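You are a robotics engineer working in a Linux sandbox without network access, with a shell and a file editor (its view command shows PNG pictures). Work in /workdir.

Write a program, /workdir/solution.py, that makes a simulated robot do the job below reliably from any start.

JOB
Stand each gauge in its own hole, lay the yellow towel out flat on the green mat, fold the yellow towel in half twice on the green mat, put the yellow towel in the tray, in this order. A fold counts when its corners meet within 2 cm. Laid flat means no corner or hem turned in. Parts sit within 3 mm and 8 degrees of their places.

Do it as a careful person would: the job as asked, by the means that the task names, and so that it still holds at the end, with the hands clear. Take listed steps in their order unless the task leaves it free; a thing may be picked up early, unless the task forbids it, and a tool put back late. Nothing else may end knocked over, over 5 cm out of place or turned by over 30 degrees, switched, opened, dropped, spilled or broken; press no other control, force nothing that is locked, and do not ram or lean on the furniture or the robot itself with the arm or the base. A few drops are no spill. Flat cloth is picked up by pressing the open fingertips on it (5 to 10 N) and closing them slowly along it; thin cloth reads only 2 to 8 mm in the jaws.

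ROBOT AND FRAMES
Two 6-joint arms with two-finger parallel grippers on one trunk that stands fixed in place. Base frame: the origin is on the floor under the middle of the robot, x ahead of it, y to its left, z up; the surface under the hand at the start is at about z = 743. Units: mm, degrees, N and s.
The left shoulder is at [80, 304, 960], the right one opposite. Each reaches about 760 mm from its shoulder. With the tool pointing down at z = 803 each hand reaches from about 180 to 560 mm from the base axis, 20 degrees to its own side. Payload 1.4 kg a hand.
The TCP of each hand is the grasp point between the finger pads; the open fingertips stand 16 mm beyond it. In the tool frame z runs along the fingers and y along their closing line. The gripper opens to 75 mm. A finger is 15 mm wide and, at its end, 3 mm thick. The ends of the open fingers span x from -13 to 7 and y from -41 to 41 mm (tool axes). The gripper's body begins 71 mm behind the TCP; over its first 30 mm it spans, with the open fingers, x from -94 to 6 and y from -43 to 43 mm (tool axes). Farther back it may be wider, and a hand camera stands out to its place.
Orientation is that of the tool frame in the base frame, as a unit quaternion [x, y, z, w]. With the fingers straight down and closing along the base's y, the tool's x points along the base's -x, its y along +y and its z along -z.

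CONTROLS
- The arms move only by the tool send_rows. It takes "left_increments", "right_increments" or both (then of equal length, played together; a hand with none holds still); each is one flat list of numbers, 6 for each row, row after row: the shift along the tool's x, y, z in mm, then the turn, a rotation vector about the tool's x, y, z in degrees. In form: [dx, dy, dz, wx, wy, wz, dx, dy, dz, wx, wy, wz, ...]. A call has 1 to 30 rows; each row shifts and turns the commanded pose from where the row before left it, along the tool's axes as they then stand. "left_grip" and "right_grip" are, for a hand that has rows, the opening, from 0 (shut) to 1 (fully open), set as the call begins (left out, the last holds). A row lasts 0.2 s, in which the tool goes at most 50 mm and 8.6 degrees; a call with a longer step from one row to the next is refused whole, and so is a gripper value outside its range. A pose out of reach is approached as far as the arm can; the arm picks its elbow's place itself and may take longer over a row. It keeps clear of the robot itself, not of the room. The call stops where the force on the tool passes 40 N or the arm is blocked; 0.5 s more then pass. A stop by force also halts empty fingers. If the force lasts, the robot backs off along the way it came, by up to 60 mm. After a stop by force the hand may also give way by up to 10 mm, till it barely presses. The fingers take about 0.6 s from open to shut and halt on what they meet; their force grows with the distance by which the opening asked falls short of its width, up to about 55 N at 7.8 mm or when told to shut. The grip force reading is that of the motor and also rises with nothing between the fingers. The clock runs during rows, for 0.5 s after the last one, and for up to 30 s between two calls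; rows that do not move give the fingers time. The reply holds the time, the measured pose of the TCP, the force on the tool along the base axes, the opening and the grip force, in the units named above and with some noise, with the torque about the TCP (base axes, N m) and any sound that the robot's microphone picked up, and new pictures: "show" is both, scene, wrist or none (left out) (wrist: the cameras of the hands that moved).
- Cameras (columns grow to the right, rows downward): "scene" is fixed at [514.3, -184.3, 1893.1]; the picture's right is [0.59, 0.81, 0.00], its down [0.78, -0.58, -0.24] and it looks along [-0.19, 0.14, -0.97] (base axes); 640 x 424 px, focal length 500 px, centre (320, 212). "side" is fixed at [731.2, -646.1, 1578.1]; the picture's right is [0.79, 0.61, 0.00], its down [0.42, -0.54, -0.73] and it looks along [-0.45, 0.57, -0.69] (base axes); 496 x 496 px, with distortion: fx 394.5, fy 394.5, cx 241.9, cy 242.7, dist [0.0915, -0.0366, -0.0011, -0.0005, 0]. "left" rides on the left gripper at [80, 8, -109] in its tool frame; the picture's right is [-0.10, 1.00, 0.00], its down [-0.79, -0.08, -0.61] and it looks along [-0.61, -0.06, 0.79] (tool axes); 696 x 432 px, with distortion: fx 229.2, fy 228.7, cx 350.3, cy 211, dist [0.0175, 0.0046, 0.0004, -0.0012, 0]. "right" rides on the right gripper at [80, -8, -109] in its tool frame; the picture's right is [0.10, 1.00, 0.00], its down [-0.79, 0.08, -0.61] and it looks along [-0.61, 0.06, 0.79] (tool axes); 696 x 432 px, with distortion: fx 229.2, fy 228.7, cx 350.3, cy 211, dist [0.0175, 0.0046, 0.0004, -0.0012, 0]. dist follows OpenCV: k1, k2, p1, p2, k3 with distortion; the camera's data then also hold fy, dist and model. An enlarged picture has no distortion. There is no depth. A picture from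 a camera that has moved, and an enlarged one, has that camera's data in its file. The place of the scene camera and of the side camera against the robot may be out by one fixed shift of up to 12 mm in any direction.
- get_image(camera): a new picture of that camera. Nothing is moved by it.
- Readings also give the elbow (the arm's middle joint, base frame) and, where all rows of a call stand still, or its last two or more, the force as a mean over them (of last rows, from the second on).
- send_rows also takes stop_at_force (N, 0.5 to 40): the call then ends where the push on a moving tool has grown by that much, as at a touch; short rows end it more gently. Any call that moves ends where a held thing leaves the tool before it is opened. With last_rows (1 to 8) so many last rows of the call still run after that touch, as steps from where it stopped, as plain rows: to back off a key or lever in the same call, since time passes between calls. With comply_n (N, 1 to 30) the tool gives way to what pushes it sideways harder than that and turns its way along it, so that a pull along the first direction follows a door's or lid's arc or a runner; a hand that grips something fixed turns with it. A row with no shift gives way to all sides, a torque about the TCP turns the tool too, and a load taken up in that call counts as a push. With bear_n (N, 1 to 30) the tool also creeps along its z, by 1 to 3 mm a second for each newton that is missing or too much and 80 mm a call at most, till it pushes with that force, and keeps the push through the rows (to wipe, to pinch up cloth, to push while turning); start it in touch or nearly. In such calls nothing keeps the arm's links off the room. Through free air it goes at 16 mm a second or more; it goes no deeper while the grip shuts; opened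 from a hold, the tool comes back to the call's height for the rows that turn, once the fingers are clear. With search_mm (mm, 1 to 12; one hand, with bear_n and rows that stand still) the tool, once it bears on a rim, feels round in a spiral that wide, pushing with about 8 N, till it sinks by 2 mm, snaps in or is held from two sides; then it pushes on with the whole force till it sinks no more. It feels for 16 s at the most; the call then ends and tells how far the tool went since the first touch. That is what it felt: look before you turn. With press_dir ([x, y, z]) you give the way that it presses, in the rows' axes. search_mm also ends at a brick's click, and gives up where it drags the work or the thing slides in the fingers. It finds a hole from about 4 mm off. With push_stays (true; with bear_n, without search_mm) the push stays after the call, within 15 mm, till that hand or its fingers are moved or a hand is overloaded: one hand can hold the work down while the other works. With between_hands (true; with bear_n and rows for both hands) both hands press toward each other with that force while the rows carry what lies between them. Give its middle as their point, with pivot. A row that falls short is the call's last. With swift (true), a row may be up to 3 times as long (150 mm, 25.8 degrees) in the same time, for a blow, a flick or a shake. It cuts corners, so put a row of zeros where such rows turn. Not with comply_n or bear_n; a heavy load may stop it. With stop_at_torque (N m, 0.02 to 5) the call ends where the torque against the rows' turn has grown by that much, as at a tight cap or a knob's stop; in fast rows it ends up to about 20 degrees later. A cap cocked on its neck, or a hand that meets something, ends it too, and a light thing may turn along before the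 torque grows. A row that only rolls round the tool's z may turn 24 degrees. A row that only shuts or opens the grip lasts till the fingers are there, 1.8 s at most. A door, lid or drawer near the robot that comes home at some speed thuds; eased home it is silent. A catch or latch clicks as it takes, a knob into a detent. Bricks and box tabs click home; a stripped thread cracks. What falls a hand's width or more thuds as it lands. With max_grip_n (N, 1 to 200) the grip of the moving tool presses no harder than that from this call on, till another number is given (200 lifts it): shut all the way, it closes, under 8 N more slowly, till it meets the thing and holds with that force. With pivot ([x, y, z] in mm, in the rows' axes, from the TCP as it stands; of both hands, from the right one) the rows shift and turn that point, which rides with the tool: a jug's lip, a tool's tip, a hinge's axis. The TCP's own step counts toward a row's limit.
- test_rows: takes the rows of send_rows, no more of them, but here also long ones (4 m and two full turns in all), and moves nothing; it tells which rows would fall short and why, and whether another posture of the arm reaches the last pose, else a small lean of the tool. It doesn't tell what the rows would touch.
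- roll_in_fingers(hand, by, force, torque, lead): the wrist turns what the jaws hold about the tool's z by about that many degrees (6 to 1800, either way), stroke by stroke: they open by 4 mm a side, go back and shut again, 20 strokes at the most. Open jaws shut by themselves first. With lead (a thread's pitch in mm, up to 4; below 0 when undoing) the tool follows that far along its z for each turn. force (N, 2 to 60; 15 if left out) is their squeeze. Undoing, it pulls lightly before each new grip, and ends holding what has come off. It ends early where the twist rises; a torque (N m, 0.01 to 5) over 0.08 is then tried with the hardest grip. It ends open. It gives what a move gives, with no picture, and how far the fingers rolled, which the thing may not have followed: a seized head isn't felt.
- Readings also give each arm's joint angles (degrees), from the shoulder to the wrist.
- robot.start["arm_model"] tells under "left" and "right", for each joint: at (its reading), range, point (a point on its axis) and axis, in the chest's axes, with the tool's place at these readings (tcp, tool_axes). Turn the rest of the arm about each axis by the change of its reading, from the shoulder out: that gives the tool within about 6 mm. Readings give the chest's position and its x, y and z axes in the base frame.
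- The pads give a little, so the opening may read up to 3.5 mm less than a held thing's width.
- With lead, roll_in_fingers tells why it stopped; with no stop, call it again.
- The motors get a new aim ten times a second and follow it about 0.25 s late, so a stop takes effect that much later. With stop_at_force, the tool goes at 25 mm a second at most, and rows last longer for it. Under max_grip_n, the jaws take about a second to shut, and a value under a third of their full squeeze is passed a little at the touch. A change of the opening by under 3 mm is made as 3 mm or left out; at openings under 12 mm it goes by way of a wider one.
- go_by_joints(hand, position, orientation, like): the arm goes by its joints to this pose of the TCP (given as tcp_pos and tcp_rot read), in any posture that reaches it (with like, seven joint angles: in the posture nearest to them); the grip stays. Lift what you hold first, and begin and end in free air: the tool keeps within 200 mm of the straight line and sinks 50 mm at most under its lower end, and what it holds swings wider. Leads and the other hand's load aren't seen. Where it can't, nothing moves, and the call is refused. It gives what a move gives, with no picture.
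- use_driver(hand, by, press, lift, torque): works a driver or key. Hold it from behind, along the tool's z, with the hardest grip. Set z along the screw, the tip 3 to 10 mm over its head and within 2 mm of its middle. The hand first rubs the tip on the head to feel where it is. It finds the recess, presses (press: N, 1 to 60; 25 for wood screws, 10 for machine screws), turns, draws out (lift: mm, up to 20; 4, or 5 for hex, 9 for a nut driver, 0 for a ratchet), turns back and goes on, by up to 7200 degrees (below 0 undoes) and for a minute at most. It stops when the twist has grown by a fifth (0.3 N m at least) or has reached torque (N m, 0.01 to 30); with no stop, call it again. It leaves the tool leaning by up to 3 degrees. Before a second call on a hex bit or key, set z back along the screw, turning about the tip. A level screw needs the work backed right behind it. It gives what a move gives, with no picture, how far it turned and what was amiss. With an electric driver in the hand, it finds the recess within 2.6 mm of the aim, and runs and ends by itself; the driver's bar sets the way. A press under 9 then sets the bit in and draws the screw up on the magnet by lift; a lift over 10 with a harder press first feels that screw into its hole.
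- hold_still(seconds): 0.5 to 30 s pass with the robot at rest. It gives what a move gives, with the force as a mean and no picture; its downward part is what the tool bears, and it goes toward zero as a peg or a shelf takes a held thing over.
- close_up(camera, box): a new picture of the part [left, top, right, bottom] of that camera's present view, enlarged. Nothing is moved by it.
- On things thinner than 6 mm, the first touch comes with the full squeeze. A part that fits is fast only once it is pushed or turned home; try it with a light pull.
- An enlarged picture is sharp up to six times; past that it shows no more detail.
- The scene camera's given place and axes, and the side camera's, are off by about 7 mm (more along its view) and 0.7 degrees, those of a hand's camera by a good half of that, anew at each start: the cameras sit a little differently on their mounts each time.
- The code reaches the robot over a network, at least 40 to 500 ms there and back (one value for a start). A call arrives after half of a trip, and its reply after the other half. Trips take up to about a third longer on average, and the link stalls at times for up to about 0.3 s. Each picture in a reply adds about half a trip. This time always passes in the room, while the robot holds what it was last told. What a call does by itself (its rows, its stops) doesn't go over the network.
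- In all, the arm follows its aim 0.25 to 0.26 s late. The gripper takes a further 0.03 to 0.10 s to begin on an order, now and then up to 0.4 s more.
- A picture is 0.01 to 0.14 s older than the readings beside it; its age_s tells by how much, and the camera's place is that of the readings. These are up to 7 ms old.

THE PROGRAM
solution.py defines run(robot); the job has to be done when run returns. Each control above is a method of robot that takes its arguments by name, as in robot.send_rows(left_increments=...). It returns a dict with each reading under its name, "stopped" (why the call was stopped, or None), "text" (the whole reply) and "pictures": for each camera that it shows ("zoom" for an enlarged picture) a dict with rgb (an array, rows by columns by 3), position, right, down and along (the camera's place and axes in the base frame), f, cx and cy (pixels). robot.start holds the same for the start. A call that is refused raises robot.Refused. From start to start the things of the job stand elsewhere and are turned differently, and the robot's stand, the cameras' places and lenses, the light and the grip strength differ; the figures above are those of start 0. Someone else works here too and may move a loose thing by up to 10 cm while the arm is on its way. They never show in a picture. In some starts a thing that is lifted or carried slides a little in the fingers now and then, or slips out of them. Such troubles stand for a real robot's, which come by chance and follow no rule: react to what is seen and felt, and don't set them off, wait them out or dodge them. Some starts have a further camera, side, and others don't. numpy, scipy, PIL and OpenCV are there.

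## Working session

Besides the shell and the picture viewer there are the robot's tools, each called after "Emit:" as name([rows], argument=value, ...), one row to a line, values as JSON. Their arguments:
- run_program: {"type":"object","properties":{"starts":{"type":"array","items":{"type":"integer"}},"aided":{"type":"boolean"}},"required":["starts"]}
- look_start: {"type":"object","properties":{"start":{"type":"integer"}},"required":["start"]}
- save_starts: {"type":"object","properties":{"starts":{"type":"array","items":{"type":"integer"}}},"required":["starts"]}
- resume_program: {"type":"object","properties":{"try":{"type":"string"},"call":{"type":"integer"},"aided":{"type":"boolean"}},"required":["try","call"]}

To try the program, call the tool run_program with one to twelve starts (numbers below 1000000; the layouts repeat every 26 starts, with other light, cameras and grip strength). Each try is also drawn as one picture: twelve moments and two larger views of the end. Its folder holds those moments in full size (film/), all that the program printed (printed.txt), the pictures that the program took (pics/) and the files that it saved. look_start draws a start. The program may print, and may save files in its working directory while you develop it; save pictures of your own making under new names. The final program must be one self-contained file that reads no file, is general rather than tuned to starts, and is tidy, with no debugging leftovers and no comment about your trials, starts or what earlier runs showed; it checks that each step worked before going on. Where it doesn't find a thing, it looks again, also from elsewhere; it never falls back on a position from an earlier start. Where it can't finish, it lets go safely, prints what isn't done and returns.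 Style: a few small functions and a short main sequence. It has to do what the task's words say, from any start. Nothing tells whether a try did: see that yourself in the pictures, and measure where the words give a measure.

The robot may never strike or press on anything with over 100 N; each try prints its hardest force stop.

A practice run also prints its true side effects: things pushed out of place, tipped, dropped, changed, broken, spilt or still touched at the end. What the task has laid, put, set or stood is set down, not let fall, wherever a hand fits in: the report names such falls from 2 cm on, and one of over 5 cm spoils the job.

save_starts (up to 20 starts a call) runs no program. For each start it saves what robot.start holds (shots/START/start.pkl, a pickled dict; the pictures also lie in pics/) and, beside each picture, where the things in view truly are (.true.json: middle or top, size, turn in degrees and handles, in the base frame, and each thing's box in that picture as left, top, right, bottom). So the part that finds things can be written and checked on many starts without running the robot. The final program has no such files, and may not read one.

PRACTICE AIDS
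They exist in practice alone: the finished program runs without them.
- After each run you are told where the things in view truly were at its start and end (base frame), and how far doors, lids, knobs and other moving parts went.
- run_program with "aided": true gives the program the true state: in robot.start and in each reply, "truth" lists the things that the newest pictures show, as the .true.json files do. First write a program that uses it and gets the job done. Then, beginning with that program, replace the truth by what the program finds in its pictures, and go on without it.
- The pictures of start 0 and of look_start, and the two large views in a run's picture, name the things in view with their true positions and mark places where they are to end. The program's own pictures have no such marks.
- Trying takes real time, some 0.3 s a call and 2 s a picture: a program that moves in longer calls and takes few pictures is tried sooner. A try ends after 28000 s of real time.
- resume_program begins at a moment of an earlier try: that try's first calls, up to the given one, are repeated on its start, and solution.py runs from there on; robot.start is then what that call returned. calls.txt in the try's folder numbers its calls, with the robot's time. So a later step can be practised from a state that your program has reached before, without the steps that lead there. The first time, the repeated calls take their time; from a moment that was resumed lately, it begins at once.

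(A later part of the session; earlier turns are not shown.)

```bash
cd /workdir && cat src/e_gauges.py
```

```text
# ---------------------------------------------------------------- finding the block and the gauges

class Bench:
    """What is known of the block and the gauges: the pose of the block's top, and of each gauge's foot."""

    def __init__(self):
        self.block, self.gauges = None, {}

    def hole(self, size, depth=0.0):
        return apply(self.block, np.r_[HOLES[size], -depth])

    def seated(self, size):
        return dist(self.gauges[size][:3, 3], self.hole(size, HOLE_DEPTH)) < 5

    def others(self, size):
        return [(other, G) for other, G in self.gauges.items() if other != size]

    def things(self, but=None):
        """What is in the hand's way."""
        things = [(flat(0, 0, 0), (2000, 2000), 0, TABLE_Z - 5), (self.block, BLOCK_HALF, 0, BLOCK_TOP), BEAM[:2] + (10, 892)]
        for size, G in self.others(but):
            for z, radius in ((0, size / 2), (STEEL_HEIGHT, size / 2), (GAUGE_HEIGHT, HANDLE_RADIUS)):
                p = apply(G, z * UP)
                things.append((flat(p[0], p[1], 0), (0, 0), radius, p[2] + radius * np.hypot(*G[2, :2])))
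        return things

    def handles(self, but=None):
        return [handle_body(G) for _, G in self.others(but)]


def upright(G):
    return G[2, 2] > 0.99


def spread(G, reach, step):
    return [shifted(G, (x, y, 0)) for x in range(-reach, reach + 1, step) for y in range(-reach, reach + 1, step)]


def at_height(view, G, z):
    """The gauge moved along the line of sight till its foot is at this height."""
    sight = apply(G, GRIP_HEIGHT * UP) - view.eye
    return shifted(G, sight * (z - G[2, 3]) / sight[2])


def ground(rig, p):
    return MAT_Z if np.abs(p[:2] - rig.mat[:2]).max() < MAT_HALF else TABLE_Z


def over_bench(rig, view, mask, z=TABLE_Z + 45):
    """The parts of a mask that lie over the table to the left of the mat's middle, each with its place."""
    for part in blobs(mask, 20):
        p = view.on_level(np.argwhere(part).mean(0)[::-1], z)[0]
        if abs(p[0] - rig.mat[0]) < MAT_HALF + 80 and 50 < p[1] - rig.mat[1] < 750:
            yield part, p


def find_block(rig, view):
    for _, p in list(over_bench(rig, view, ndimage.binary_opening(Colours(view.rgb).oak)))[:3]:
        zoom = rig.look("left", column(p, 125, BLOCK_TOP, BLOCK_TOP))
        block, share = search_block(zoom, p, 70, range(0, 360, 4), finger_bodies(rig.left))
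        KEEP('block', zoom, block); OUT('block', share, block[:3, 3], heading(block[:, 0]), TRUE_BLOCK(block))
        if share > 0.55:
            return block


def on_its_support(rig, view, G, size, bench):
    """Where on the line of sight the gauge can stand: in a hole, on the block or beside it."""
    sight = unit(apply(G, GRIP_HEIGHT * UP) - view.eye)
    for hole in sorted(HOLES, key=lambda hole: hole != size):
        foot = bench.hole(hole, HOLE_DEPTH)
        if np.linalg.norm(np.cross(foot + GRIP_HEIGHT * UP - view.eye, sight)) < (4.5 if hole == size else 2.5):
            return frame(foot)
    beside = at_height(view, G, TABLE_Z)[:3, 3]
    on_block = (np.abs(apply(inv(bench.block), beside)[:2]) < BLOCK_HALF).all()
    return frame(at_height(view, G, BLOCK_TOP if on_block else ground(rig, beside))[:3, 3])


def find_gauges(rig, view, bench):
    """Looks closely at each red thing that is not known yet, and reads its number. Gives the places of the rest."""
    red, rest = Colours(view.rgb).red & ~covered(view, bench.handles()), []
    while any(over_bench(rig, view, red)):
        part, p = next(over_bench(rig, view, red))
        zoom = rig.look("left", column(p, 30, TABLE_Z + 10, TABLE_Z + 85))
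        G, share = fit_gauge(zoom, spread(flat(p[0], p[1], 0, TABLE_Z), 24, 3), (5, 5, 6, 0.3, 0.3),
                             bench.handles() + finger_bodies(rig.left), 0.4)
        scores = read_number(zoom, G)
        size, handle = list(HOLES)[scores.argmax()], covered(view, [handle_body(G)])
        KEEP('gauge', size, zoom, G)
        OUT('gauge', size, share, scores.max(), G[:3, 3], TRUE_GAUGE(size, on_its_support(rig, zoom, G, size, bench)))
        if share > 0.4 and scores.max() > 0.76 and size not in bench.gauges and (handle & part).any():
            bench.gauges[size] = on_its_support(rig, zoom, G, size, bench)
            red &= ~ndimage.binary_dilation(handle)
        else:
            rest.append(view.on_level(np.argwhere(part).mean(0)[::-1], TABLE_Z + 15)[0])
            red &= ~part
    return rest


def gauge_along(middle, axis):
    """The pose of a gauge, from the middle of its handle and the way its top points."""
    side = unit(np.cross(axis, UP))
    return frame(middle - 44 * axis, np.c_[np.cross(side, axis), side, axis])


def middle_from(views, poses, weights):
    """The middle of a handle from several views, each of which is least sure along its line of sight."""
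    middles = [apply(G, 44 * UP) for G in poses]
    sights = [unit(middle - view.eye) for view, middle in zip(views, middles)]
    sure = [weight * (np.eye(3) - 0.93 * np.outer(sight, sight)) for weight, sight in zip(weights, sights)]
    return np.linalg.solve(sum(sure), sum(A @ middle for A, middle in zip(sure, middles)))


def find_fallen(rig, bench, p):
    """The pose of a gauge that lies or leans near p, from two close views; None if there is no such gauge."""
    arm, views, fits = rig.left, [], []
    for side in (1, -1):
        over = p[:2] + np.array([0, side * 45]) @ rot(z=-arm.bearing(p))[:2, :2]
        over = arm.base[:2] + unit(over - arm.base[:2]) * np.clip(dist(over, arm.base[:2]) - 10, 230, 520)
        rig.swing({arm: arm.upright(np.r_[over, 900], arm.bearing(p))}, grips={arm: 75})
        view = rig.look("left", column(p, 65, TABLE_Z, BLOCK_TOP + 20))
        parts = blobs(Colours(view.rgb).red & ~covered(view, bench.handles()), 200)
        if not parts:
            return None
        middle = view.on_level(np.argwhere(parts[0]).mean(0)[::-1], p[2])[0]
        guesses = [[gauge_along(middle, np.r_[toward(a + b), 0]) for b in range(0, 60, 10)] for a in range(0, 360, 60)]
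        views.append(view)
        fits.append(max((fit_gauge(view, some, (4, 4, 4, 10, 10), bench.handles()) for some in guesses), key=lambda fit: fit[1]))
    for _ in range(2):
        poses = [G for G, _ in fits]
        G = gauge_along(middle_from(views, poses, (1, 1)), unit(sum(G[:3, 2] for G in poses)))
        fits = [fit_gauge(view, [G], (2, 2, 2, 2, 2), bench.handles()) for view in views]
    for view in views: KEEP('fallen', view, G)
    OUT('fallen', np.array([f[1] for f in fits]), apply(G, 31 * UP), G[:3, 2], [(t['centre'], t['tilt'], t['yaw']) for n, t in NOW['truth'].items() if t.get('tilt', 0) > 5])
    if min(share for _, share in fits) < 0.45 or upright(G):
        return None
    return gauge_along(apply(G, 44 * UP), unit(G[:3, 2] * [1, 1, 0.3])) if abs(G[2, 2]) < 0.35 else G


def survey(rig):
    """Looks over the bench from one place after another till the block and all the gauges are found."""
    bench, arm, odd = Bench(), rig.left, []
    near, middle = rig.mat[0] - MAT_HALF, rig.mat[1] + 430
    for k, (x, y, z, yaw, tilt) in enumerate(((80, 0, 1010, 0, 0), (190, 0, 1000, 0, 20), (130, -130, 980, 35, 15),
                                              (130, 100, 980, -30, 15), (250, -20, 960, 0, 35), (50, -60, 960, 20, 0))):
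        rig.swing({arm: arm.upright((near + x, middle + y, z), yaw, tilt)}, grips={arm: 75})
        view = rig.look("left")
        KEEP('survey', view)
        if bench.block is None:
            bench.block = find_block(rig, view)
        if bench.block is not None:
            odd = find_gauges(rig, view, bench) + odd
        while k >= 2 and odd and len(bench.gauges) < len(HOLES):
            p = odd.pop()
            odd = [other for other in odd if dist(other, p) > 25]
            G = find_fallen(rig, bench, p)
            if G is not None:
                missing = [size for size in HOLES if size not in bench.gauges]
                bench.gauges[min(missing, key=lambda size: abs(TABLE_Z + size / 2 - G[2, 3]))] = G
        if len(bench.gauges) == len(HOLES):
            break
    if bench.block is None:
        raise Failed("the block was not found")
    return bench


# ---------------------------------------------------------------- planning the hand's poses

GAUGE_ROUNDS = 14
SIGHT = np.array([(80 * t, 8 * t, -109 * t, 8) for t in np.arange(0.2, 0.9, 0.1)])
TIP_CORNERS = np.array([(x, y, 16) for x in (-13, 7) for y in (-18, 18)])


def above(arm, T, z):
    """The pose over T at this height, drawn back as far as the arm's reach demands."""
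    back = -np.r_[toward(arm.bearing(T[:3, 3])), 0]
    poses = [shifted(T, (z - T[2, 3]) * UP + by * back) for by in range(0, 30, 4)]
    return max(poses, key=lambda T: min(arm.margin(T), 8))


def off_table(T):
    """The pose drawn back along the fingers till their tips are clear of the table."""
    return T @ frame(max(MAT_Z - 1 - apply(T, TIP_CORNERS)[:, 2].min(), 0) / T[2, 2] * UP)


def room(arm, T, things):
    """How easily the hand gets to this pose and up from it: 10 at best, and below 0 it doesn't."""
    spare = min(arm.margin(T, shifted(T, 35 * UP)) - 1, 10)
    if spare < 0:
        return spare - 15
    return min(spare, 2 * clearance(T, things) - 8, max(clearance(T, things[1:], SIGHT), 0) + 5)


def best_of(arm, poses, things, also=lambda T: T):
    """The easiest of these poses for the hand, with its worth."""
    worths = [min(room(arm, T, things), room(arm, also(T), things)) - np.abs(arm.joints(T)[4:]).sum() / 80 for T in poses]
    return max(worths), poses[int(np.argmax(worths))]


def grips_on(G, tilt):
    """The ways to hold a gauge by its handle at this angle to it."""
    poses = [G @ tool(GRIP_HEIGHT * UP, yaw, tilt) for yaw in range(0, 360, 10)]
    return [off_table(T) for T in poses if T[2, 2] < -0.3 and dist(off_table(T)[:3, 3], T[:3, 3]) < 13.5]


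def leaning(T, way):
    """Where the hand is while the gauge that it would seat from T leans on the hole's rim."""
    foot = T[:3, 3] - GRIP_HEIGHT * UP
    return frame(foot + HOLE_DEPTH * UP, rot(*(9 * way * T[:3, 1]))) @ frame(-foot) @ T


def plan_seating(arm, bench, size):
    """Poses of one tilt for taking a standing gauge and for seating it, and which way it is to lean at the rim.

    Gives None if the gauge had better be moved to a free place first."""
    things, options = bench.things(but=size), []
    for tilt in (0, 10, 20, 30, 35, 40, 45, 50, 55, 58):
        taking, take = best_of(arm, grips_on(bench.gauges[size], tilt), things)
        for way in (1, -1):
            seats = grips_on(frame(bench.hole(size, HOLE_DEPTH)), tilt)
            seating, seat = best_of(arm, seats, things, lambda T: leaning(T, way))
            less = abs(tilt - 30) / 12 + 3 * (way < 0)
            options.append((min(taking, seating) - less, seating - less, take, seat, way))
    best = max(options, key=lambda option: option[0])
    OUT('worth', best[0], max(option[1] for option in options), 'tilt', np.degrees(np.arccos(-best[2][2, 2])), best[4])
    return best[2:] if best[0] > min(max(option[1] for option in options) - 4, 0) else None


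def free_places(rig, bench, size):
    """For a near, a middling and a far reach, the place on the table that is clearest of everything."""
    for reach in (340, 420, 500):
        places = [np.r_[rig.left.base[:2] + reach * toward(a), 0] for a in range(-50, 41, 4)]
        places = [p for p in places if 150 < p[1] - rig.mat[1] < 520 and abs(p[1] - rig.mat[1] - MAT_HALF) > 30
                  and p[0] > rig.mat[0] - MAT_HALF + 50]
        gaps = [clearance(frame(p + 750 * UP), bench.things(but=size)[1:], np.zeros((1, 4))) for p in places]
        if places and (max(gaps) > 45 or reach == 420):
            p = places[int(np.argmax(gaps))]
            yield p + ground(rig, p) * UP


def plan_aside(rig, bench, size, held, places):
    """Where to set a held gauge down: upright if the grip allows, else lying with its top toward the robot."""
    arm, things = rig.left, bench.things(but=size)
    worth, T = best_of(arm, [flat(*p[:2], yaw, p[2]) @ inv(held) for p in places for yaw in range(0, 360, 15)], things)
    if worth > 0:
        return worth, T
    tops = [(p, arm.bearing(p) + 180 + turn) for p in places[:2] for turn in (-55, -30, 0, 30, 55)]
    lying = [flat(*p[:2], yaw, p[2] + size / 2) @ twist([0, 0, 0, 0, 90, 0]) for p, yaw in tops]
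    poses = [G @ flat(0, 0, roll) @ inv(held) for G in lying for roll in range(0, 360, 10)]
    other, U = best_of(arm, [U for U in poses if U[2, 2] < -0.5] + [T], things)
    return (worth, T) if other < worth + 3 else (min(other, 0) - 1, U)


def plan_righting(rig, bench, size):
    """The pose for taking a gauge so that it can be set down in the best way."""
    G, places, options = bench.gauges[size], list(free_places(rig, bench, size)), []
    for tilt in (0, 20, 35, 45, 52, 60, 75, 90, 110, -35, -45, -52, -60, -75, -90, -110):
        if grips_on(G, tilt):
            worth, T = best_of(rig.left, grips_on(G, tilt), bench.things(but=size))
            options.append((min(worth, plan_aside(rig, bench, size, inv(T) @ G, places)[0]) if worth > -3 else worth, T))
    OUT('righting', np.array([o[0] for o in options]))
    worth, T = max(options, key=lambda option: option[0])
    if worth < -12:
        raise Failed(f"gauge {size} is out of reach")
    return T


# ---------------------------------------------------------------- moving the gauges

def take_gauge(rig, bench, size, T):
    """Takes the gauge by its handle and lifts it."""
    arm, G, others = rig.left, bench.gauges[size], bench.handles(but=size)
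    grip, sway, arm.command = inv(G) @ T, (0.3, 0.3) if upright(G) else (2, 2), None
    rig.swing({arm: above(arm, T, max(T[2, 3] + 75, 865))}, grips={arm: 42 if upright(G) else 32})
    over = rig.look("left", column(apply(G, 40 * UP), 40, G[2, 3], apply(G, GAUGE_HEIGHT * UP)[2]))
    seen, share = fit_gauge(over, spread(G, 15, 3), (6, 6, 4, *sway), others)
    G = shifted(G, apply(seen, 44 * UP) - apply(G, 44 * UP))
    KEEP('over', size, over, seen); OUT('over', share, TRUE_GAUGE(size, G))
    if share < 0.45:
        raise Failed(f"gauge {size} is no longer where it was seen")
    for speed in (100, 40, 40, 40):
        rig.move({arm: [off_table(G @ grip)]}, speed)
        view = rig.look("left", apply(G, column((0, 0), 20, 15, 72)))
        guesses = [near for z in (-3, 0, 3) for near in spread(shifted(G, z * UP), 6, 3)]
        found, share = fit_gauge(view, guesses, (5, 5, 5, *sway), others + finger_bodies(arm))
        if share > 0.5:
            G = shifted(G, middle_from((over, view), (seen, found), (0.05, 1)) - apply(G, 44 * UP))
        KEEP('around', size, view, found); OUT(' around', share, TRUE_GAUGE(size, G), 'mono', TRUE_GAUGE(size, found)[4:-7], 'off', off_table(G @ grip)[:3, 3] - arm.at)
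        if dist(off_table(G @ grip)[:3, 3], arm.at) < 3:
            break
    held = inv(arm.pose) @ G
    held[1, 3] -= apply(held, GRIP_HEIGHT * UP)[1]
    rig.grip({arm: 0}, 1, max_grip_n=200)
    OUT(' width', arm.width)
    if not 11 < arm.width < 17:
        raise Failed(f"the fingers missed gauge {size}")
    arm.held, arm.load = held, 0.1 + size ** 2 / 720
    rig.move({arm: [above(arm, arm.pose, 885)]}, 150, rest=0)


def let_go(rig):
    """Opens the fingers and draws the hand up."""
    arm = rig.left
    rig.grip({arm: 32}, 1)
    arm.held, arm.load = None, 0.0
    rig.move({arm: [above(arm, arm.pose, max(arm.at[2] + 30, 875))]}, 150, rest=0)


def see_held(arm, view, hiding):
    """Corrects the pose of the gauge in the hand, which may have slid or turned about the pads."""
    G, hiding = arm.pose @ arm.held, hiding + finger_bodies(arm)
    found, share = fit_gauge(view, [G], (0.7, 0.7, 1.5, 0.2, 0.2), hiding)
    if share < 0.6:
        slides = [arm.pose @ twist([x, 0, z, 0, turn, 0]) @ arm.held for x in (-6, 0, 6) for z in (-6, 0, 6)
                  for turn in range(-15, 16, 5)]
        again, better = fit_gauge(view, slides, (2, 2, 2, 3, 3), hiding)
        OUT('  slid?', share, better, (inv(arm.pose) @ again - arm.held)[:3, 3], rotvec(again[:3, :3] @ G[:3, :3].T))
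        found, share = (again, better) if better > share + 0.15 else (found, share)
    if share > 0.55:
        arm.held = inv(arm.pose) @ found
    return share


def set_aside(rig, bench, size):
    arm = rig.left
    rig.move({arm: [above(arm, arm.pose, max(arm.at[2], 900))]}, 100)
    see_held(arm, rig.look("left", apply(arm.pose @ arm.held, column((0, 0), 25, 10, 72))), [])
    _, T = plan_aside(rig, bench, size, arm.held, list(free_places(rig, bench, size)))
    rig.swing({arm: above(arm, T, 900)})
    rig.move({arm: [shifted(T, 12 * UP)]}, 100)
    arm.load = -1.0
    rig.move({arm: [shifted(T, -5 * UP)]}, 15, pressing=True)
    OUT('aside', arm.at - T[:3, 3], (T @ arm.held)[:3, 2], tg(size) and (tg(size)['centre'], tg(size)['tilt']))
    let_go(rig)


def see_gauge_and_hole(rig, bench, size, search=False):
    """Places the block and the gauge in the hand from one picture. Tells whether the block was made out."""
    arm = rig.left
    view = rig.look("left", np.vstack([column(bench.hole(size), 55, BLOCK_TOP, BLOCK_TOP),
                                       apply(arm.pose @ arm.held, circle(12, 70))]))
    was = arm.held; gshare = see_held(arm, view, [])
    hiding = finger_bodies(arm) + [steel_body(G, other) for other, G in bench.others(size) + [(size, arm.pose @ arm.held)]
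                                   if abs(G[2, 3] - BLOCK_TOP + HOLE_DEPTH) > 6 or other == size]
    block, share = (search_block(view, bench.block[:2, 3], 14, [heading(bench.block[:, 0])], hiding) if search
                    else fit_block(view, bench.block, hiding))
    KEEP('both', size, view, block, arm.pose @ arm.held); OUT('  both', share, gshare, TRUE_BOTH(size, block, arm.pose @ arm.held, rig.left), 'moved', (inv(was) @ arm.held)[:3, 3])
    if share > 0.5:
        for other, G in bench.others(size):
            if bench.seated(other):
                bench.gauges[other] = block @ inv(bench.block) @ G
        bench.block = block
    return share > 0.5


def seat_gauge(rig, bench, size, yaw, way):
    """Sets the gauge's leading edge into its hole, feels it forward and stands it up. Tells whether it went in."""
    arm, ahead, weight = rig.left, way * np.r_[toward(yaw), 0], rig.left.load
    lean = 0.6 * np.degrees(np.arccos(size / (size + 1)))
    start, end = (-6 * ahead, 4 * ahead) if way > 0 else (-2 * ahead, 11 * ahead)

    def hand(offset, lean):
        axis = unit(bench.block[:3, 2] + np.tan(np.radians(lean)) * ahead)
        side = unit(np.cross(axis, ahead))
        G = frame(bench.hole(size) + offset, np.c_[np.cross(side, axis), side, axis])
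        return G @ flat(0, 0, 90 * way - heading(arm.held[1])) @ inv(arm.held)

    rig.move({arm: [hand(20 * UP - 12 * way * ahead, lean)]}, 100)
    see_gauge_and_hole(rig, bench, size)
    for k in range(4):
        T, foot = hand(start, lean), arm.held[:3, 3]
        hover = shifted(T, 4 * UP - 6 * unit(apply(T, foot) - apply(T, arm.mount[:3, 3])))
        off = apply(hover, foot) - apply(arm.pose, foot)
        if k and abs(off @ np.cross(UP, ahead)) < 1.5 and np.linalg.norm(off) < 4.5:
            break
        rig.move({arm: [hover]}, 40)
        see_gauge_and_hole(rig, bench, size)
    rig.move({arm: [hand(start, lean), hand(start - 5 * UP, lean)]}, 15, pressing=True, rest=0)
    rig.move({arm: [hand(end - 10 * UP, lean)]}, 5, wiggle=1.0, pressing=True, rest=0)
    arm.load = -1.5
    rig.move({arm: [hand(end / 3 - 14 * UP, lean / 3), hand(-22 * UP, 0)]}, 15, wiggle=1.0, pressing=True)
    arm.load = weight
    seen = see_gauge_and_hole(rig, bench, size)
    depth = (bench.hole(size) - apply(arm.pose, arm.held[:3, 3]))[2]
    OUT('RESULT', size, 'depth', depth, 'true', TRUE_DEPTH(size), 'looks', k)
    return depth > (11 if seen else 15)


def move_gauge(rig, bench, size, plan):
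    """Brings one gauge into its hole."""
    arm = rig.left
    OUT('GAUGE', size)
    take, seat, way = plan
    take_gauge(rig, bench, size, take)
    for _ in range(3):
        rig.swing({arm: above(arm, seat, 876)})
        if not see_gauge_and_hole(rig, bench, size, search=True):
            raise Failed("the block is no longer where it was seen")
        if seat_gauge(rig, bench, size, heading(seat[:, 1]) - 90, way):
            bench.gauges[size] = frame(bench.hole(size, HOLE_DEPTH))
            return let_go(rig)
        rig.move({arm: [above(arm, arm.pose, arm.at[2] + 25)]}, 50, rest=0)
    raise Failed(f"gauge {size} would not go into its hole")


def draw_block_nearer(rig, bench):
    """While the farthest hole is beyond easy reach, hooks the shut fingers into the middle hole and pulls a little."""
    arm, first = rig.left, bench.block[:3, 3]
    for _ in range(3):
        far = max((bench.hole(size, HOLE_DEPTH) for size in HOLES), key=lambda p: dist(p[:2], arm.base[:2]))
        left = 40 - dist(first, bench.block[:3, 3])
        if left < 6 or arm.margin(leaning(tool(far + GRIP_HEIGHT * UP, arm.bearing(far), 58), 1)) > 6:
            break
        back = -np.r_[toward(arm.bearing(far)), 0]
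        T = arm.upright(bench.hole(36, -2) + 8 * back, arm.bearing(far), 35)
        rig.swing({arm: above(arm, T, 860)}, grips={arm: 0})
        rig.move({arm: [shifted(T, 20 * UP)]}, 100)
        arm.load = -4.0
        rig.move({arm: [T, shifted(T, (left + 4) * back)]}, 30, pressing=True)
        arm.load = 0.0
        rig.move({arm: [shifted(T, left * back + z * UP) for z in (25, 90)]}, 60, rest=0)
        bench = survey(rig)
        OUT('DRAWN', first - bench.block[:3, 3])
    return bench


def stand_gauges(rig):
    """Stands each gauge in its hole, the farthest hole first, and looks the bench over again after any trouble."""
    arm, bench = rig.left, draw_block_nearer(rig, survey(rig))
    for _ in range(GAUGE_ROUNDS):
        loose = [size for size in bench.gauges if not bench.seated(size)]
        askew = [size for size in loose if not upright(bench.gauges[size]) or bench.gauges[size][2, 3] > TABLE_Z + 6]
        OUT('SURVEY', sorted(bench.gauges), 'loose', loose, 'askew', askew)
        if not loose and len(bench.gauges) == len(HOLES):
            rig.block = bench.block
            return
        try:
            for size in askew[:1] or sorted(loose, key=lambda size: -dist(bench.hole(size)[:2], arm.base[:2])):
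                plan = None if askew else plan_seating(arm, bench, size)
                if plan is None:
                    take_gauge(rig, bench, size, plan_righting(rig, bench, size))
                    set_aside(rig, bench, size)
                    break
                move_gauge(rig, bench, size, plan)
        except Failed as trouble:
            OUT('TROUBLE', str(trouble)[:70], arm.width, tg(size) and (tg(size)['centre'], tg(size)['tilt']))
            KEEP('trouble', size, rig.look('left'))
            if arm.held is not None and arm.width > 9:
                set_aside(rig, bench, size)
            else:
                let_go(rig)
        bench = survey(rig)
    raise Failed("not all the gauges stand in their holes")
```

```bash
cd /workdir && cat src/g_see.py src/i_fold.py
```

```text
# ---------------------------------------------------------------- seeing the towel and the tray

LONG, SHORT, CLOTH_Z = 396.0, 276.0, MAT_Z + 1
TRAY_HALF, TRAY_FLOOR, TRAY_RIM = np.array([133.5, 103.5]), 744.0, 770.0


def normal(v):
    return np.stack([-v[..., 1], v[..., 0]], -1)


def cross(a, b):
    return (normal(a) * b).sum(-1)


def angle_between(a, b):
    return np.degrees(np.arctan2(cross(a, b), (a * b).sum(-1)))


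def level(points, z):
    return np.concatenate([points, np.full(np.shape(points)[:-1] + (1,), z)], -1)


def fit_line(points):
    """A point of the line that best fits the points, its direction from the first to the last, and their scatter."""
    middle = points.mean(0)
    along = np.linalg.svd(points - middle, full_matrices=False)[2][0]
    return middle, along * np.sign(along @ (points[-1] - points[0]) + 1e-9), cross(along, points - middle).std()


def crossing(a, b):
    return a[0] + a[1] * cross(b[0] - a[0], b[1]) / (cross(a[1], b[1]) + 1e-9)


def towel_mask(rgb):
    colours = Colours(rgb)
    warm = cv2.morphologyEx(np.uint8(colours.warmth > 0.1), cv2.MORPH_CLOSE, np.ones((7, 7), np.uint8))
    parts = blobs(warm & (colours.warmth > 0.02) & ~colours.red, 30)
    best = max(parts, key=lambda part: colours.yellow[part].sum(), default=None)
    return best if best is not None and colours.yellow[best].mean() > 0.3 else None


class Corner:
    """A corner of the towel's outline, and how much it looks like one of the towel's own that lies flat."""

    def __init__(self, towel, index):
        self.index, rim = index, np.roll(towel.rim, -index, axis=0)
        lines = fit_line(rim[4:32]), fit_line(rim[-4:-32:-1])
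        sides = [line[1] for line in lines]
        blunt = dist(crossing(*lines), rim[np.arange(-6, 7)]).min()
        self.at, self.inward = crossing(*lines) if blunt < 3 else rim[0], unit(sum(sides))
        near = [self.at + a * sides[0] + b * sides[1] for a in range(5, 50, 3) for b in range(5, 55 - a, 3)]
        shade, slope = towel.shading(np.array(near))
        flaws = abs(angle_between(*sides) - 90), blunt, max(line[2] for line in lines), shade.std(), slope.max()
        self.worth = 4 - np.minimum(np.multiply(flaws, (0.1, 0.5, 1.5, 10, 25)), 3).sum()


class Towel:
    """The towel's outline on the mat, anticlockwise in steps of a millimetre, with its shading and its corners."""

    def __init__(self, camera, view, mask):
        self.camera, self.view, rim = camera, view, view.on_level(outline(mask), CLOTH_Z)[:, :2]
        rim = ndimage.gaussian_filter1d(rim, 1.5, axis=0, mode="wrap")
        area = cross(rim, np.roll(rim, -1, axis=0)).sum() / 2
        rim = rim[::int(np.sign(area))]
        length = np.r_[0, np.cumsum(dist(rim[1:], rim[:-1]))]
        self.rim = np.c_[[np.interp(np.arange(length[-1]), length, part) for part in rim.T]].T
        self.open = abs(area) / (LONG * SHORT)
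        self.middle = view.on_level(np.argwhere(mask).mean(0)[::-1], CLOTH_Z)[0, :2]
        scale = view.f / dist(view.eye, level(self.middle, CLOTH_Z))
        self.shade = np.log(cv2.GaussianBlur(view.rgb[..., 0].astype(np.float32), (0, 0), 1.3 * scale) + 10)
        self.slope = np.hypot(*np.gradient(self.shade)) * scale
        bend = self.bend(14)
        peaks = np.flatnonzero((bend > 40) & (bend == ndimage.maximum_filter1d(bend, 31, mode="wrap")))
        self.corners = [Corner(self, index) for index in peaks]

    def bend(self, reach):
        return angle_between(self.rim - np.roll(self.rim, reach, axis=0), np.roll(self.rim, -reach, axis=0) - self.rim)

    def shading(self, points):
        pixels = self.view.pixels(level(points, CLOTH_Z))
        return sample(self.shade, pixels), sample(self.slope, pixels)

    def edge(self, a, b):
        """The length of the outline from one corner on to another, and its sharpest bend between them."""
        length = (b.index - a.index) % len(self.rim)
        return length, np.abs(np.roll(self.bend(10), -a.index)[18:max(length - 18, 19)]).max()

    def reach(self, p, way):
        """How far it is that way from a point within the outline to the outline."""
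        ahead, aside = (self.rim - p) @ way, cross(way, self.rim - p)
        met = ahead[(ahead > 0) & (np.abs(aside) < 8)]
        return np.median(met) if len(met) else 0.0

    def width(self, p, way):
        return self.reach(p, way) + self.reach(p, -way)

    def has_moved(self, rig):
        """Whether cloth now shows outside the outline. The arms may hide some of it."""
        view = rig.look(self.camera, level(self.rim, CLOTH_Z), 30)
        before = np.zeros(view.rgb.shape[:2], np.uint8)
        cv2.fillPoly(before, [np.int32(view.pixels(level(self.rim, CLOTH_Z)))], 1)
        scale = view.f / dist(view.eye, level(self.middle, CLOTH_Z))
        outside = ndimage.distance_transform_edt(before == 0) > 5 * scale
        return (Colours(view.rgb).yellow & outside).sum() > 300 * scale ** 2


class Sheet:
    """The rectangle of a given size that best fits the towel's outline, and how far the outline falls short of it."""

    def __init__(self, towel, size):
        def outside(x):
            return (np.abs(apply(inv(flat(*x)), level(towel.rim[::3], 0))[:, :2]) - half).max(1)

        half, signs = np.divide(size, 2), np.array([(-1, -1), (1, -1), (1, 1), (-1, 1)])
        middle, sides, angle = cv2.minAreaRect(towel.rim.astype(np.float32))
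        angle = (angle + 90 * ((sides[0] > sides[1]) != (size[0] > size[1])) + 90) % 180 - 90
        x = robust_fit(lambda x: outside(x) * np.where(outside(x) > 0, 2, 1), np.r_[middle, angle], (10, 4))
        self.middle, self.yaw, self.off, self.axes = x[:2], x[2], outside(x), rot(z=x[2])[:2, :2].T
        self.corners, self.outward = self.middle + signs * half @ self.axes, unit(signs @ self.axes)
        ends = (towel.rim @ self.outward.T).argmax(0)
        self.tips = towel.rim[ends]
        self.short = ((self.corners - self.tips) * self.outward).sum(1)
        rims = [np.roll(towel.rim, -end, axis=0) for end in ends]
        self.blunt = np.array([dist(crossing(fit_line(rim[22:70]), fit_line(rim[-22:-70:-1])), rim).min() for rim in rims])


def see_towel(rig):
    """Parks the arms and looks at the towel."""
    rig.swing({arm: parked(arm) for arm in rig.arms})
    table = rectangle((MAT_HALF + 100, MAT_HALF + 260), MAT_Z) + np.r_[rig.mat[0], rig.mat[1] - 100, 0]
    for camera in list(rig.fixed) * 2:
        view = rig.look(camera, table)
        mask = towel_mask(view.rgb)
        if mask is not None:
            view = rig.look(camera, view.on_level(outline(mask), CLOTH_Z))
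            mask = towel_mask(view.rgb)
        if mask is not None:
            towel = Towel(camera, view, mask)
            KEEP('towel', view); TRUE_TOWEL(towel)  #D
            return towel
    raise Failed("the towel was not found")


def find_tray(rig, view):
    """The likeliest pose of the tray, after the share of its rim that shows there as a thin bright line."""
    around, half, step = rig.mat[:2] + (-60, -400), 340, 2
    plan = view.from_above(np.log(Colours(view.rgb, 0.5).light + 10), around, half, TRAY_RIM, step)
    soft = cv2.GaussianBlur(plan, (0, 0), 1)
    ridge = np.clip((soft - cv2.morphologyEx(soft, cv2.MORPH_OPEN, np.ones((7, 7)))) / 0.1, 0, 1)
    options = []
    for yaw in range(-40, 41, 2):
        rim = np.zeros((181, 181), np.float32)
        cv2.polylines(rim, [np.int32(apply(flat(0, 0, yaw), rectangle(TRAY_HALF, 0))[:, :2] / step + 90.5)], True, 1)
        _, share, _, at = cv2.minMaxLoc(cv2.filter2D(ridge, -1, rim / rim.sum(), borderType=cv2.BORDER_CONSTANT))
        options.append((share, flat(*(around - half + np.multiply(at, step)), yaw)))
    return max(options, key=first)


def see_tray(rig):
    """Looks for the tray with one camera after another. If the arm hides it, its last pose is kept."""
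    for camera in list(rig.fixed) + ["right"]:
        view = rig.look(camera)
        share, tray = find_tray(rig, view)
        KEEP('tray', view); OUT('tray', camera, share, tray[:2, 3], heading(tray[:, 0]), TRUE_TRAY(tray))  #D
        if share > 0.35:
            rig.tray = tray
            break
    if rig.tray is None:
        raise Failed("the tray was not found")
    return rig.tray


def first(option):
    return option[0]


# ---------------------------------------------------------------- folding, and the tray

HANG = (SHORT - OPENING) / 2  # how far the doubled towel hangs below the fingertips
ASKEW, OVERHANG = 17.0, 35.0  # of the doubled towel on the tray's rim: its angle, and how far its end stands in
FROM_HEMS = 66.0  # where that end is taken
TWO_LAYERS = 2.1  # the least that the jaws read on doubled cloth


def placed(place, x, y, up, lean_x=0.0, lean_y=0.0, yaw=0.0, tilt=0.0):
    """The pose with the fingertips at x, y of a place on the mat, and the hand leaning toward its x and its y."""
    return place @ frame((x, y, MAT_Z + up), rot(y=lean_x) @ rot(x=-lean_y)) @ tip_pose((0, 0, 0), yaw, tilt)


def drape(place, y, drag, lowest):
    """The course of fingertips that lower the hanging towel and trail it flat behind them, to end at this place."""
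    start = HANG + drag
    course = (start, HANG + 50), (start, HANG + 25), (start - 18, HANG - 3), (HANG - 18, HANG - 20), (30, 36), (0, 11)
    return [(place, x, y, max(up, lowest), -25) for x, up in course]


def place_on_rim(rig, span):
    """Where the middle between the hands has to be for the doubled towel to end on the tray's rim, with its hems
    outside: so they land on the flat, and are not turned under."""
    yaw = heading(rig.tray[:, 0]) + ASKEW
    x = max(280, rig.mat[0] - MAT_HALF + 25) + span * toward(yaw)[1] + 50 - rig.tray[0, 3]
    wall = apply(rig.tray, (np.clip(x, -40, 75), TRAY_HALF[1], 0))
    return flat(*wall[:2], yaw) @ flat(SHORT / 4 - HANG, span / 2 + 18 - OVERHANG, 0)


def fold_first(rig, towel):
    """Lifts the towel by the ends of its centre line, so that its halves hang together, and lays them on the mat.
    Then it rests their right end on the tray's rim, where a finger can get under both."""
    sheet = Sheet(towel, (SHORT, LONG))
    see_tray(rig)
    ends = {arm: arm.side * (towel.reach(sheet.middle, arm.side * sheet.axes[1]) - 18) for arm in rig.arms}
    span, centre = ends[rig.left] - ends[rig.right], flat(*sheet.middle, sheet.yaw)
    on_mat, on_rim = centre @ flat(345 - sheet.middle[0], 0, 0), place_on_rim(rig, span)
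    routes = {}
    for arm, y in ends.items():
        taut = y + 2 * arm.side
        course = [(centre, 0, y, 0), (centre, 0, taut, 15), (centre, 0, taut, SHORT / 2 + 10, -25),
                  *drape(on_mat, taut, 45, 0), (on_mat, 40, taut, HANG + 40, -25),
                  *drape(on_rim, arm.side * (span / 2 + 1), 60, (TRAY_RIM - MAT_Z + 9) * (arm is rig.right))]
        options = {(tilt, yaw): (arm, [placed(*step, yaw=yaw, tilt=tilt) for step in course])
                   for tilt in range(0, 60, 5) for yaw in (-90, 90)}
        routes[arm] = options[easiest(rig, options)][1]
    pinch(rig, towel, {arm: route[0] for arm, route in routes.items()})
    for part in (slice(1, 4), slice(4, 9), slice(9, 11), slice(11, None)):
        rig.move({arm: route[part] for arm, route in routes.items()}, 70, rest=4)
        if part.start == 4: rig.look('scene'); OUT(' on mat', MEET(), [a.width for a in rig.arms])  #D
    rig.grip(dict.fromkeys(rig.arms, 24), 2)
    rig.move({arm: [carried(arm.pose, -on_rim[:2, 0], *step) for step in ((42, 0, -12), (47, 60, -12))]
              for arm in rig.arms}, 60, rest=0)


def glide(rig, arm, goal):
    """Moves the fingertips to the goal, though they rub on the mat."""
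    lag = np.zeros(3)
    for _ in range(3):
        rig.move({arm: [shifted(goal, lag)]}, 40, pressing=True, rest=1)
        left = level((apply(goal, TIP) - tip(arm))[:2], 0)
        if np.linalg.norm(left) < 4:
            break
        lag = lag + left + 0.5 * UP
    OUT('  glide', left, lag, tip(arm)[2] - apply(goal, TIP)[2])  #D


def scoop_route(edge, course, opening, lean, tilt):
    """The poses that bring the right hand's lower finger in under an edge, along a course of (ahead, up)."""
    return [placed(edge, 0, y, up + tilt / 10, 0, -lean, tilt=tilt) @ frame((0, opening / 2 + 3, 0)) for y, up in course]


def scoop(rig, towel, route, opening, ahead=np.zeros(3)):
    """Follows such a route, and shuts the jaws while they go on ahead."""
    arm = rig.right
    hover(rig, towel, {arm: route[0]}, opening)
    rig.move({arm: route[:-1]}, 40, rest=1)
    glide(rig, arm, route[-1])
    rig.move({arm: [shifted(route[-1], ahead)]}, 20, pressing=True, grips={arm: 0}, max_grip_n=SQUEEZE, rest=7)
    shut_on_cloth(rig, [arm], 2)
    if not has_cloth(arm):
        raise Failed("the fingers missed the towel")
    MARK(' clamped', rig)  #D


def see_corner(rig, guess):
    """The pose of the doubled towel's left corner on its open side, as the right hand's camera sees it."""
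    view = rig.look("right", apply(guess, rectangle((70, 100), CLOTH_Z) - (0, 30, 0)))
    mask = towel_mask(view.rgb)
    KEEP('corner', view)  #D
    towel = None if mask is None else Towel("right", view, mask)
    for corner in sorted(towel.corners, key=lambda corner: dist(corner.at, guess[:2, 3])) if towel else ():
        along = fit_line(np.roll(towel.rim, -corner.index, axis=0)[-90:-20])[1]
        at = corner.at + (view.eye[:2] - corner.at) * 6 / (view.eye[2] - CLOTH_Z)
        if dist(at, guess[:2, 3]) < 70 and along @ guess[:2, 1] > 0.94:
            OUT(' corner', at - guess[:2, 3], heading(along) - 90, 'true', TRUE_AT(flat(*at, heading(along) - 90)))  #D
            return flat(*at, heading(along) - 90)
    raise Failed("the towel's corner was not found")


def flap_route(rig, corner, depth, tilt):
    """The poses that carry the end, held this deep, over to that corner and draw the fingers off it."""
    def route(lean, aside):
        course = (-300, 150, -0.5), (-208, 150, 0), (-165, 125, 0.4), (-100, 55, 0.75), (-depth - 30, 25, 1), (-depth, 10, 1)
        poses = [placed(corner, -FROM_HEMS - 2, y, up, -max(share, 0) * aside, share * lean, tilt=tilt) for y, up, share in course]
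        return poses + [poses[-1] @ frame((0, -8, -back)) for back in (0, depth + 20)]

    options = {(lean, aside): (rig.right, route(lean, aside)) for lean in range(50, 5, -5) for aside in (0, 15)}
    return options[easiest(rig, options)][1]


def fold_second(rig, towel):
    """Takes the doubled towel's end off the rim, draws it toward the tray, and carries it over onto the other end."""
    arm, tray, sheet = rig.right, see_tray(rig), Sheet(towel, (SHORT / 2, LONG))
    out, way = sheet.axes
    inner = sheet.middle - 100 * way
    wall = crossing((inner + (towel.reach(inner, out) - FROM_HEMS) * out, way), (apply(tray, (0, TRAY_HALF[1], 0))[:2], tray[:2, 0]))
    length, edge = towel.reach(wall + 20 * way, way) + 20, flat(*wall, sheet.yaw)
    OUT('SCOOP', 'seen', towel.reach(wall + 20 * way, -way) - 20, 'length', length)  #D
    course = (-70, 22), (-62, 8), (-30, 8), (-19, 15)
    options = {tilt: (arm, scoop_route(edge, course, 60, 45, tilt)) for tilt in range(0, 50, 5)}
    tilt = easiest(rig, options)
    scoop(rig, None, options[tilt][1], 60)
    corner, depth = edge @ flat(FROM_HEMS, min(max(295, rig.mat[1] - wall[1] - 30), length), 0), LONG - length - 35
    rig.move({arm: [shifted(arm.pose, 15 * UP)] + flap_route(rig, corner, depth, tilt)[:2]}, 100)
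    route = flap_route(rig, see_corner(rig, corner), depth, tilt)
    rig.move({arm: route[2:6]}, 70)
    MARK(' laid', rig)  #D
    held = arm.width
    rig.move({arm: route[6:7]}, 60, grips={arm: held + 13}, rest=3)
    rig.move({arm: route[7:] + [above(arm, route[-1], MAT_Z + 100)]}, 60, rest=0)
    if held < TWO_LAYERS:
        raise Failed("a layer slipped out of the jaws")


def put_in_tray(rig, towel):
    """Takes the folded towel by its last fold, and draws it over the rim and across the tray."""
    def route(tilt, x):
        course = (235, 46, 45), (110, 40, 40), (60, 34, 25), (22, 33, 8), (26, 13, 0), (30, 15, 0), (24, 45, 0), (18, 90, 0)
        across = [placed(tray, x, short - TRAY_HALF[1], up, 0, -lean, tilt=tilt) for short, up, lean in course]
        under = scoop_route(edge, ((-12, 6), (-10, 1), (24, 0.5)), 36, 50, tilt)
        return arm, under + [placed(edge, 0, 10, 30, 0, -50, tilt=tilt)] + across

    arm, tray, sheet = rig.right, see_tray(rig), Sheet(towel, (SHORT / 2, LONG / 2))
    middle, way = sheet.middle + 8 * sheet.axes[0], sheet.axes[1]
    edge = flat(*(middle - towel.reach(middle, -way) * way), sheet.yaw)
    x = np.clip(apply(inv(tray), edge[:3, 3])[0], -40, 40)
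    options = {(tilt, x): route(tilt, x) for tilt in range(0, 65, 5)}
    poses = options[easiest(rig, options)][1]
    scoop(rig, towel, poses[:3], 36, level(8 * way, 0))
    rig.move({arm: poses[3:9]}, 60)
    MARK(' in', rig, heading(tray[:, 0])); side_look(rig, tray[:2, 3], 20, 110)  #D
    rig.move({arm: poses[9:10]}, 60, grips={arm: arm.width + 13}, rest=3)
    rig.move({arm: poses[10:]}, 60, rest=0)


def oversize(towel, size):
    """By how much the outline is wider and longer than the folded towel should be, each measured near both ends."""
    sheet, half = Sheet(towel, size), np.divide(size, 2)
    over = [[towel.width(sheet.middle + side * (half[1 - k] - 22) * sheet.axes[1 - k], sheet.axes[k]) - size[k]
             for side in (-1, 1)] for k in (0, 1)]
    OUT('FOLDED', size, np.array(over).ravel(), int(sheet.yaw)); MARK(' truly', None, sheet.yaw if size[0] < size[1] else sheet.yaw - 90 * np.sign(sheet.yaw))  #D
    return np.array(over)


def is_halved(rig, towel):
    """Where the doubled towel rises to the rim, it looks shorter than it is."""
    wider, longer = oversize(towel, (SHORT / 2, LONG))
    return np.abs(wider).max() < 10 and np.abs(longer + 7).max() < 16


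def is_quartered(rig, towel):
    return np.abs(oversize(towel, (SHORT / 2, LONG / 2))).max() < 8


def is_in_tray(rig, towel):
    inside = apply(inv(see_tray(rig)), level(towel.rim, 0))[:, :2]
    OUT('END', inside.min(0), inside.max(0))  #D
    return oversize(towel, (SHORT / 2, LONG / 2)).max() < 15 and (np.abs(inside) < TRAY_HALF + 15).all()


def lay_fold_and_stow(rig, done):
    """Does the towel's steps in their order, and goes back to laying it flat when one of them has not held."""
    spreader, steps = Spreader(), (fold_first, fold_second, put_in_tray)
    checks = (lambda rig, towel: spreader.is_flat(rig, towel), is_halved, is_quartered, is_in_tray)
    stage = 0
    stage = P.get('stage', 0); t0 = NOW['reply']['time']  #D
    for _ in range(TOWEL_ROUNDS):
        try:
            towel = see_towel(rig)
            if towel.open > 0.9: SHEET(Sheet(towel, (SHORT, LONG)))  #D
            if not checks[stage](rig, towel):
                if stage and P.get('once') or NOW['reply']['time'] > t0 + P.get('limit', 1e9): return  #D
                stage, spreader = 0, Spreader(folded=True) if stage else spreader
                done[1:] = []
                spreader.work(rig, towel)
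                continue
            done[1 + stage:] = [JOB[1 + stage]]
            OUT('DONE', done[-1])  #D
            if stage == len(steps):
                return
            steps[stage](rig, towel)
            stage += 1
        except Failed as trouble:
            OUT('TROUBLE', str(trouble)[:80])  #D
            if stage and P.get('once'): return  #D
            put_down(rig)
    raise Failed("the towel would not take its shape")


JOB = ("stand the gauges", "FLAT", "fold 1", "fold 2", "tray")
```

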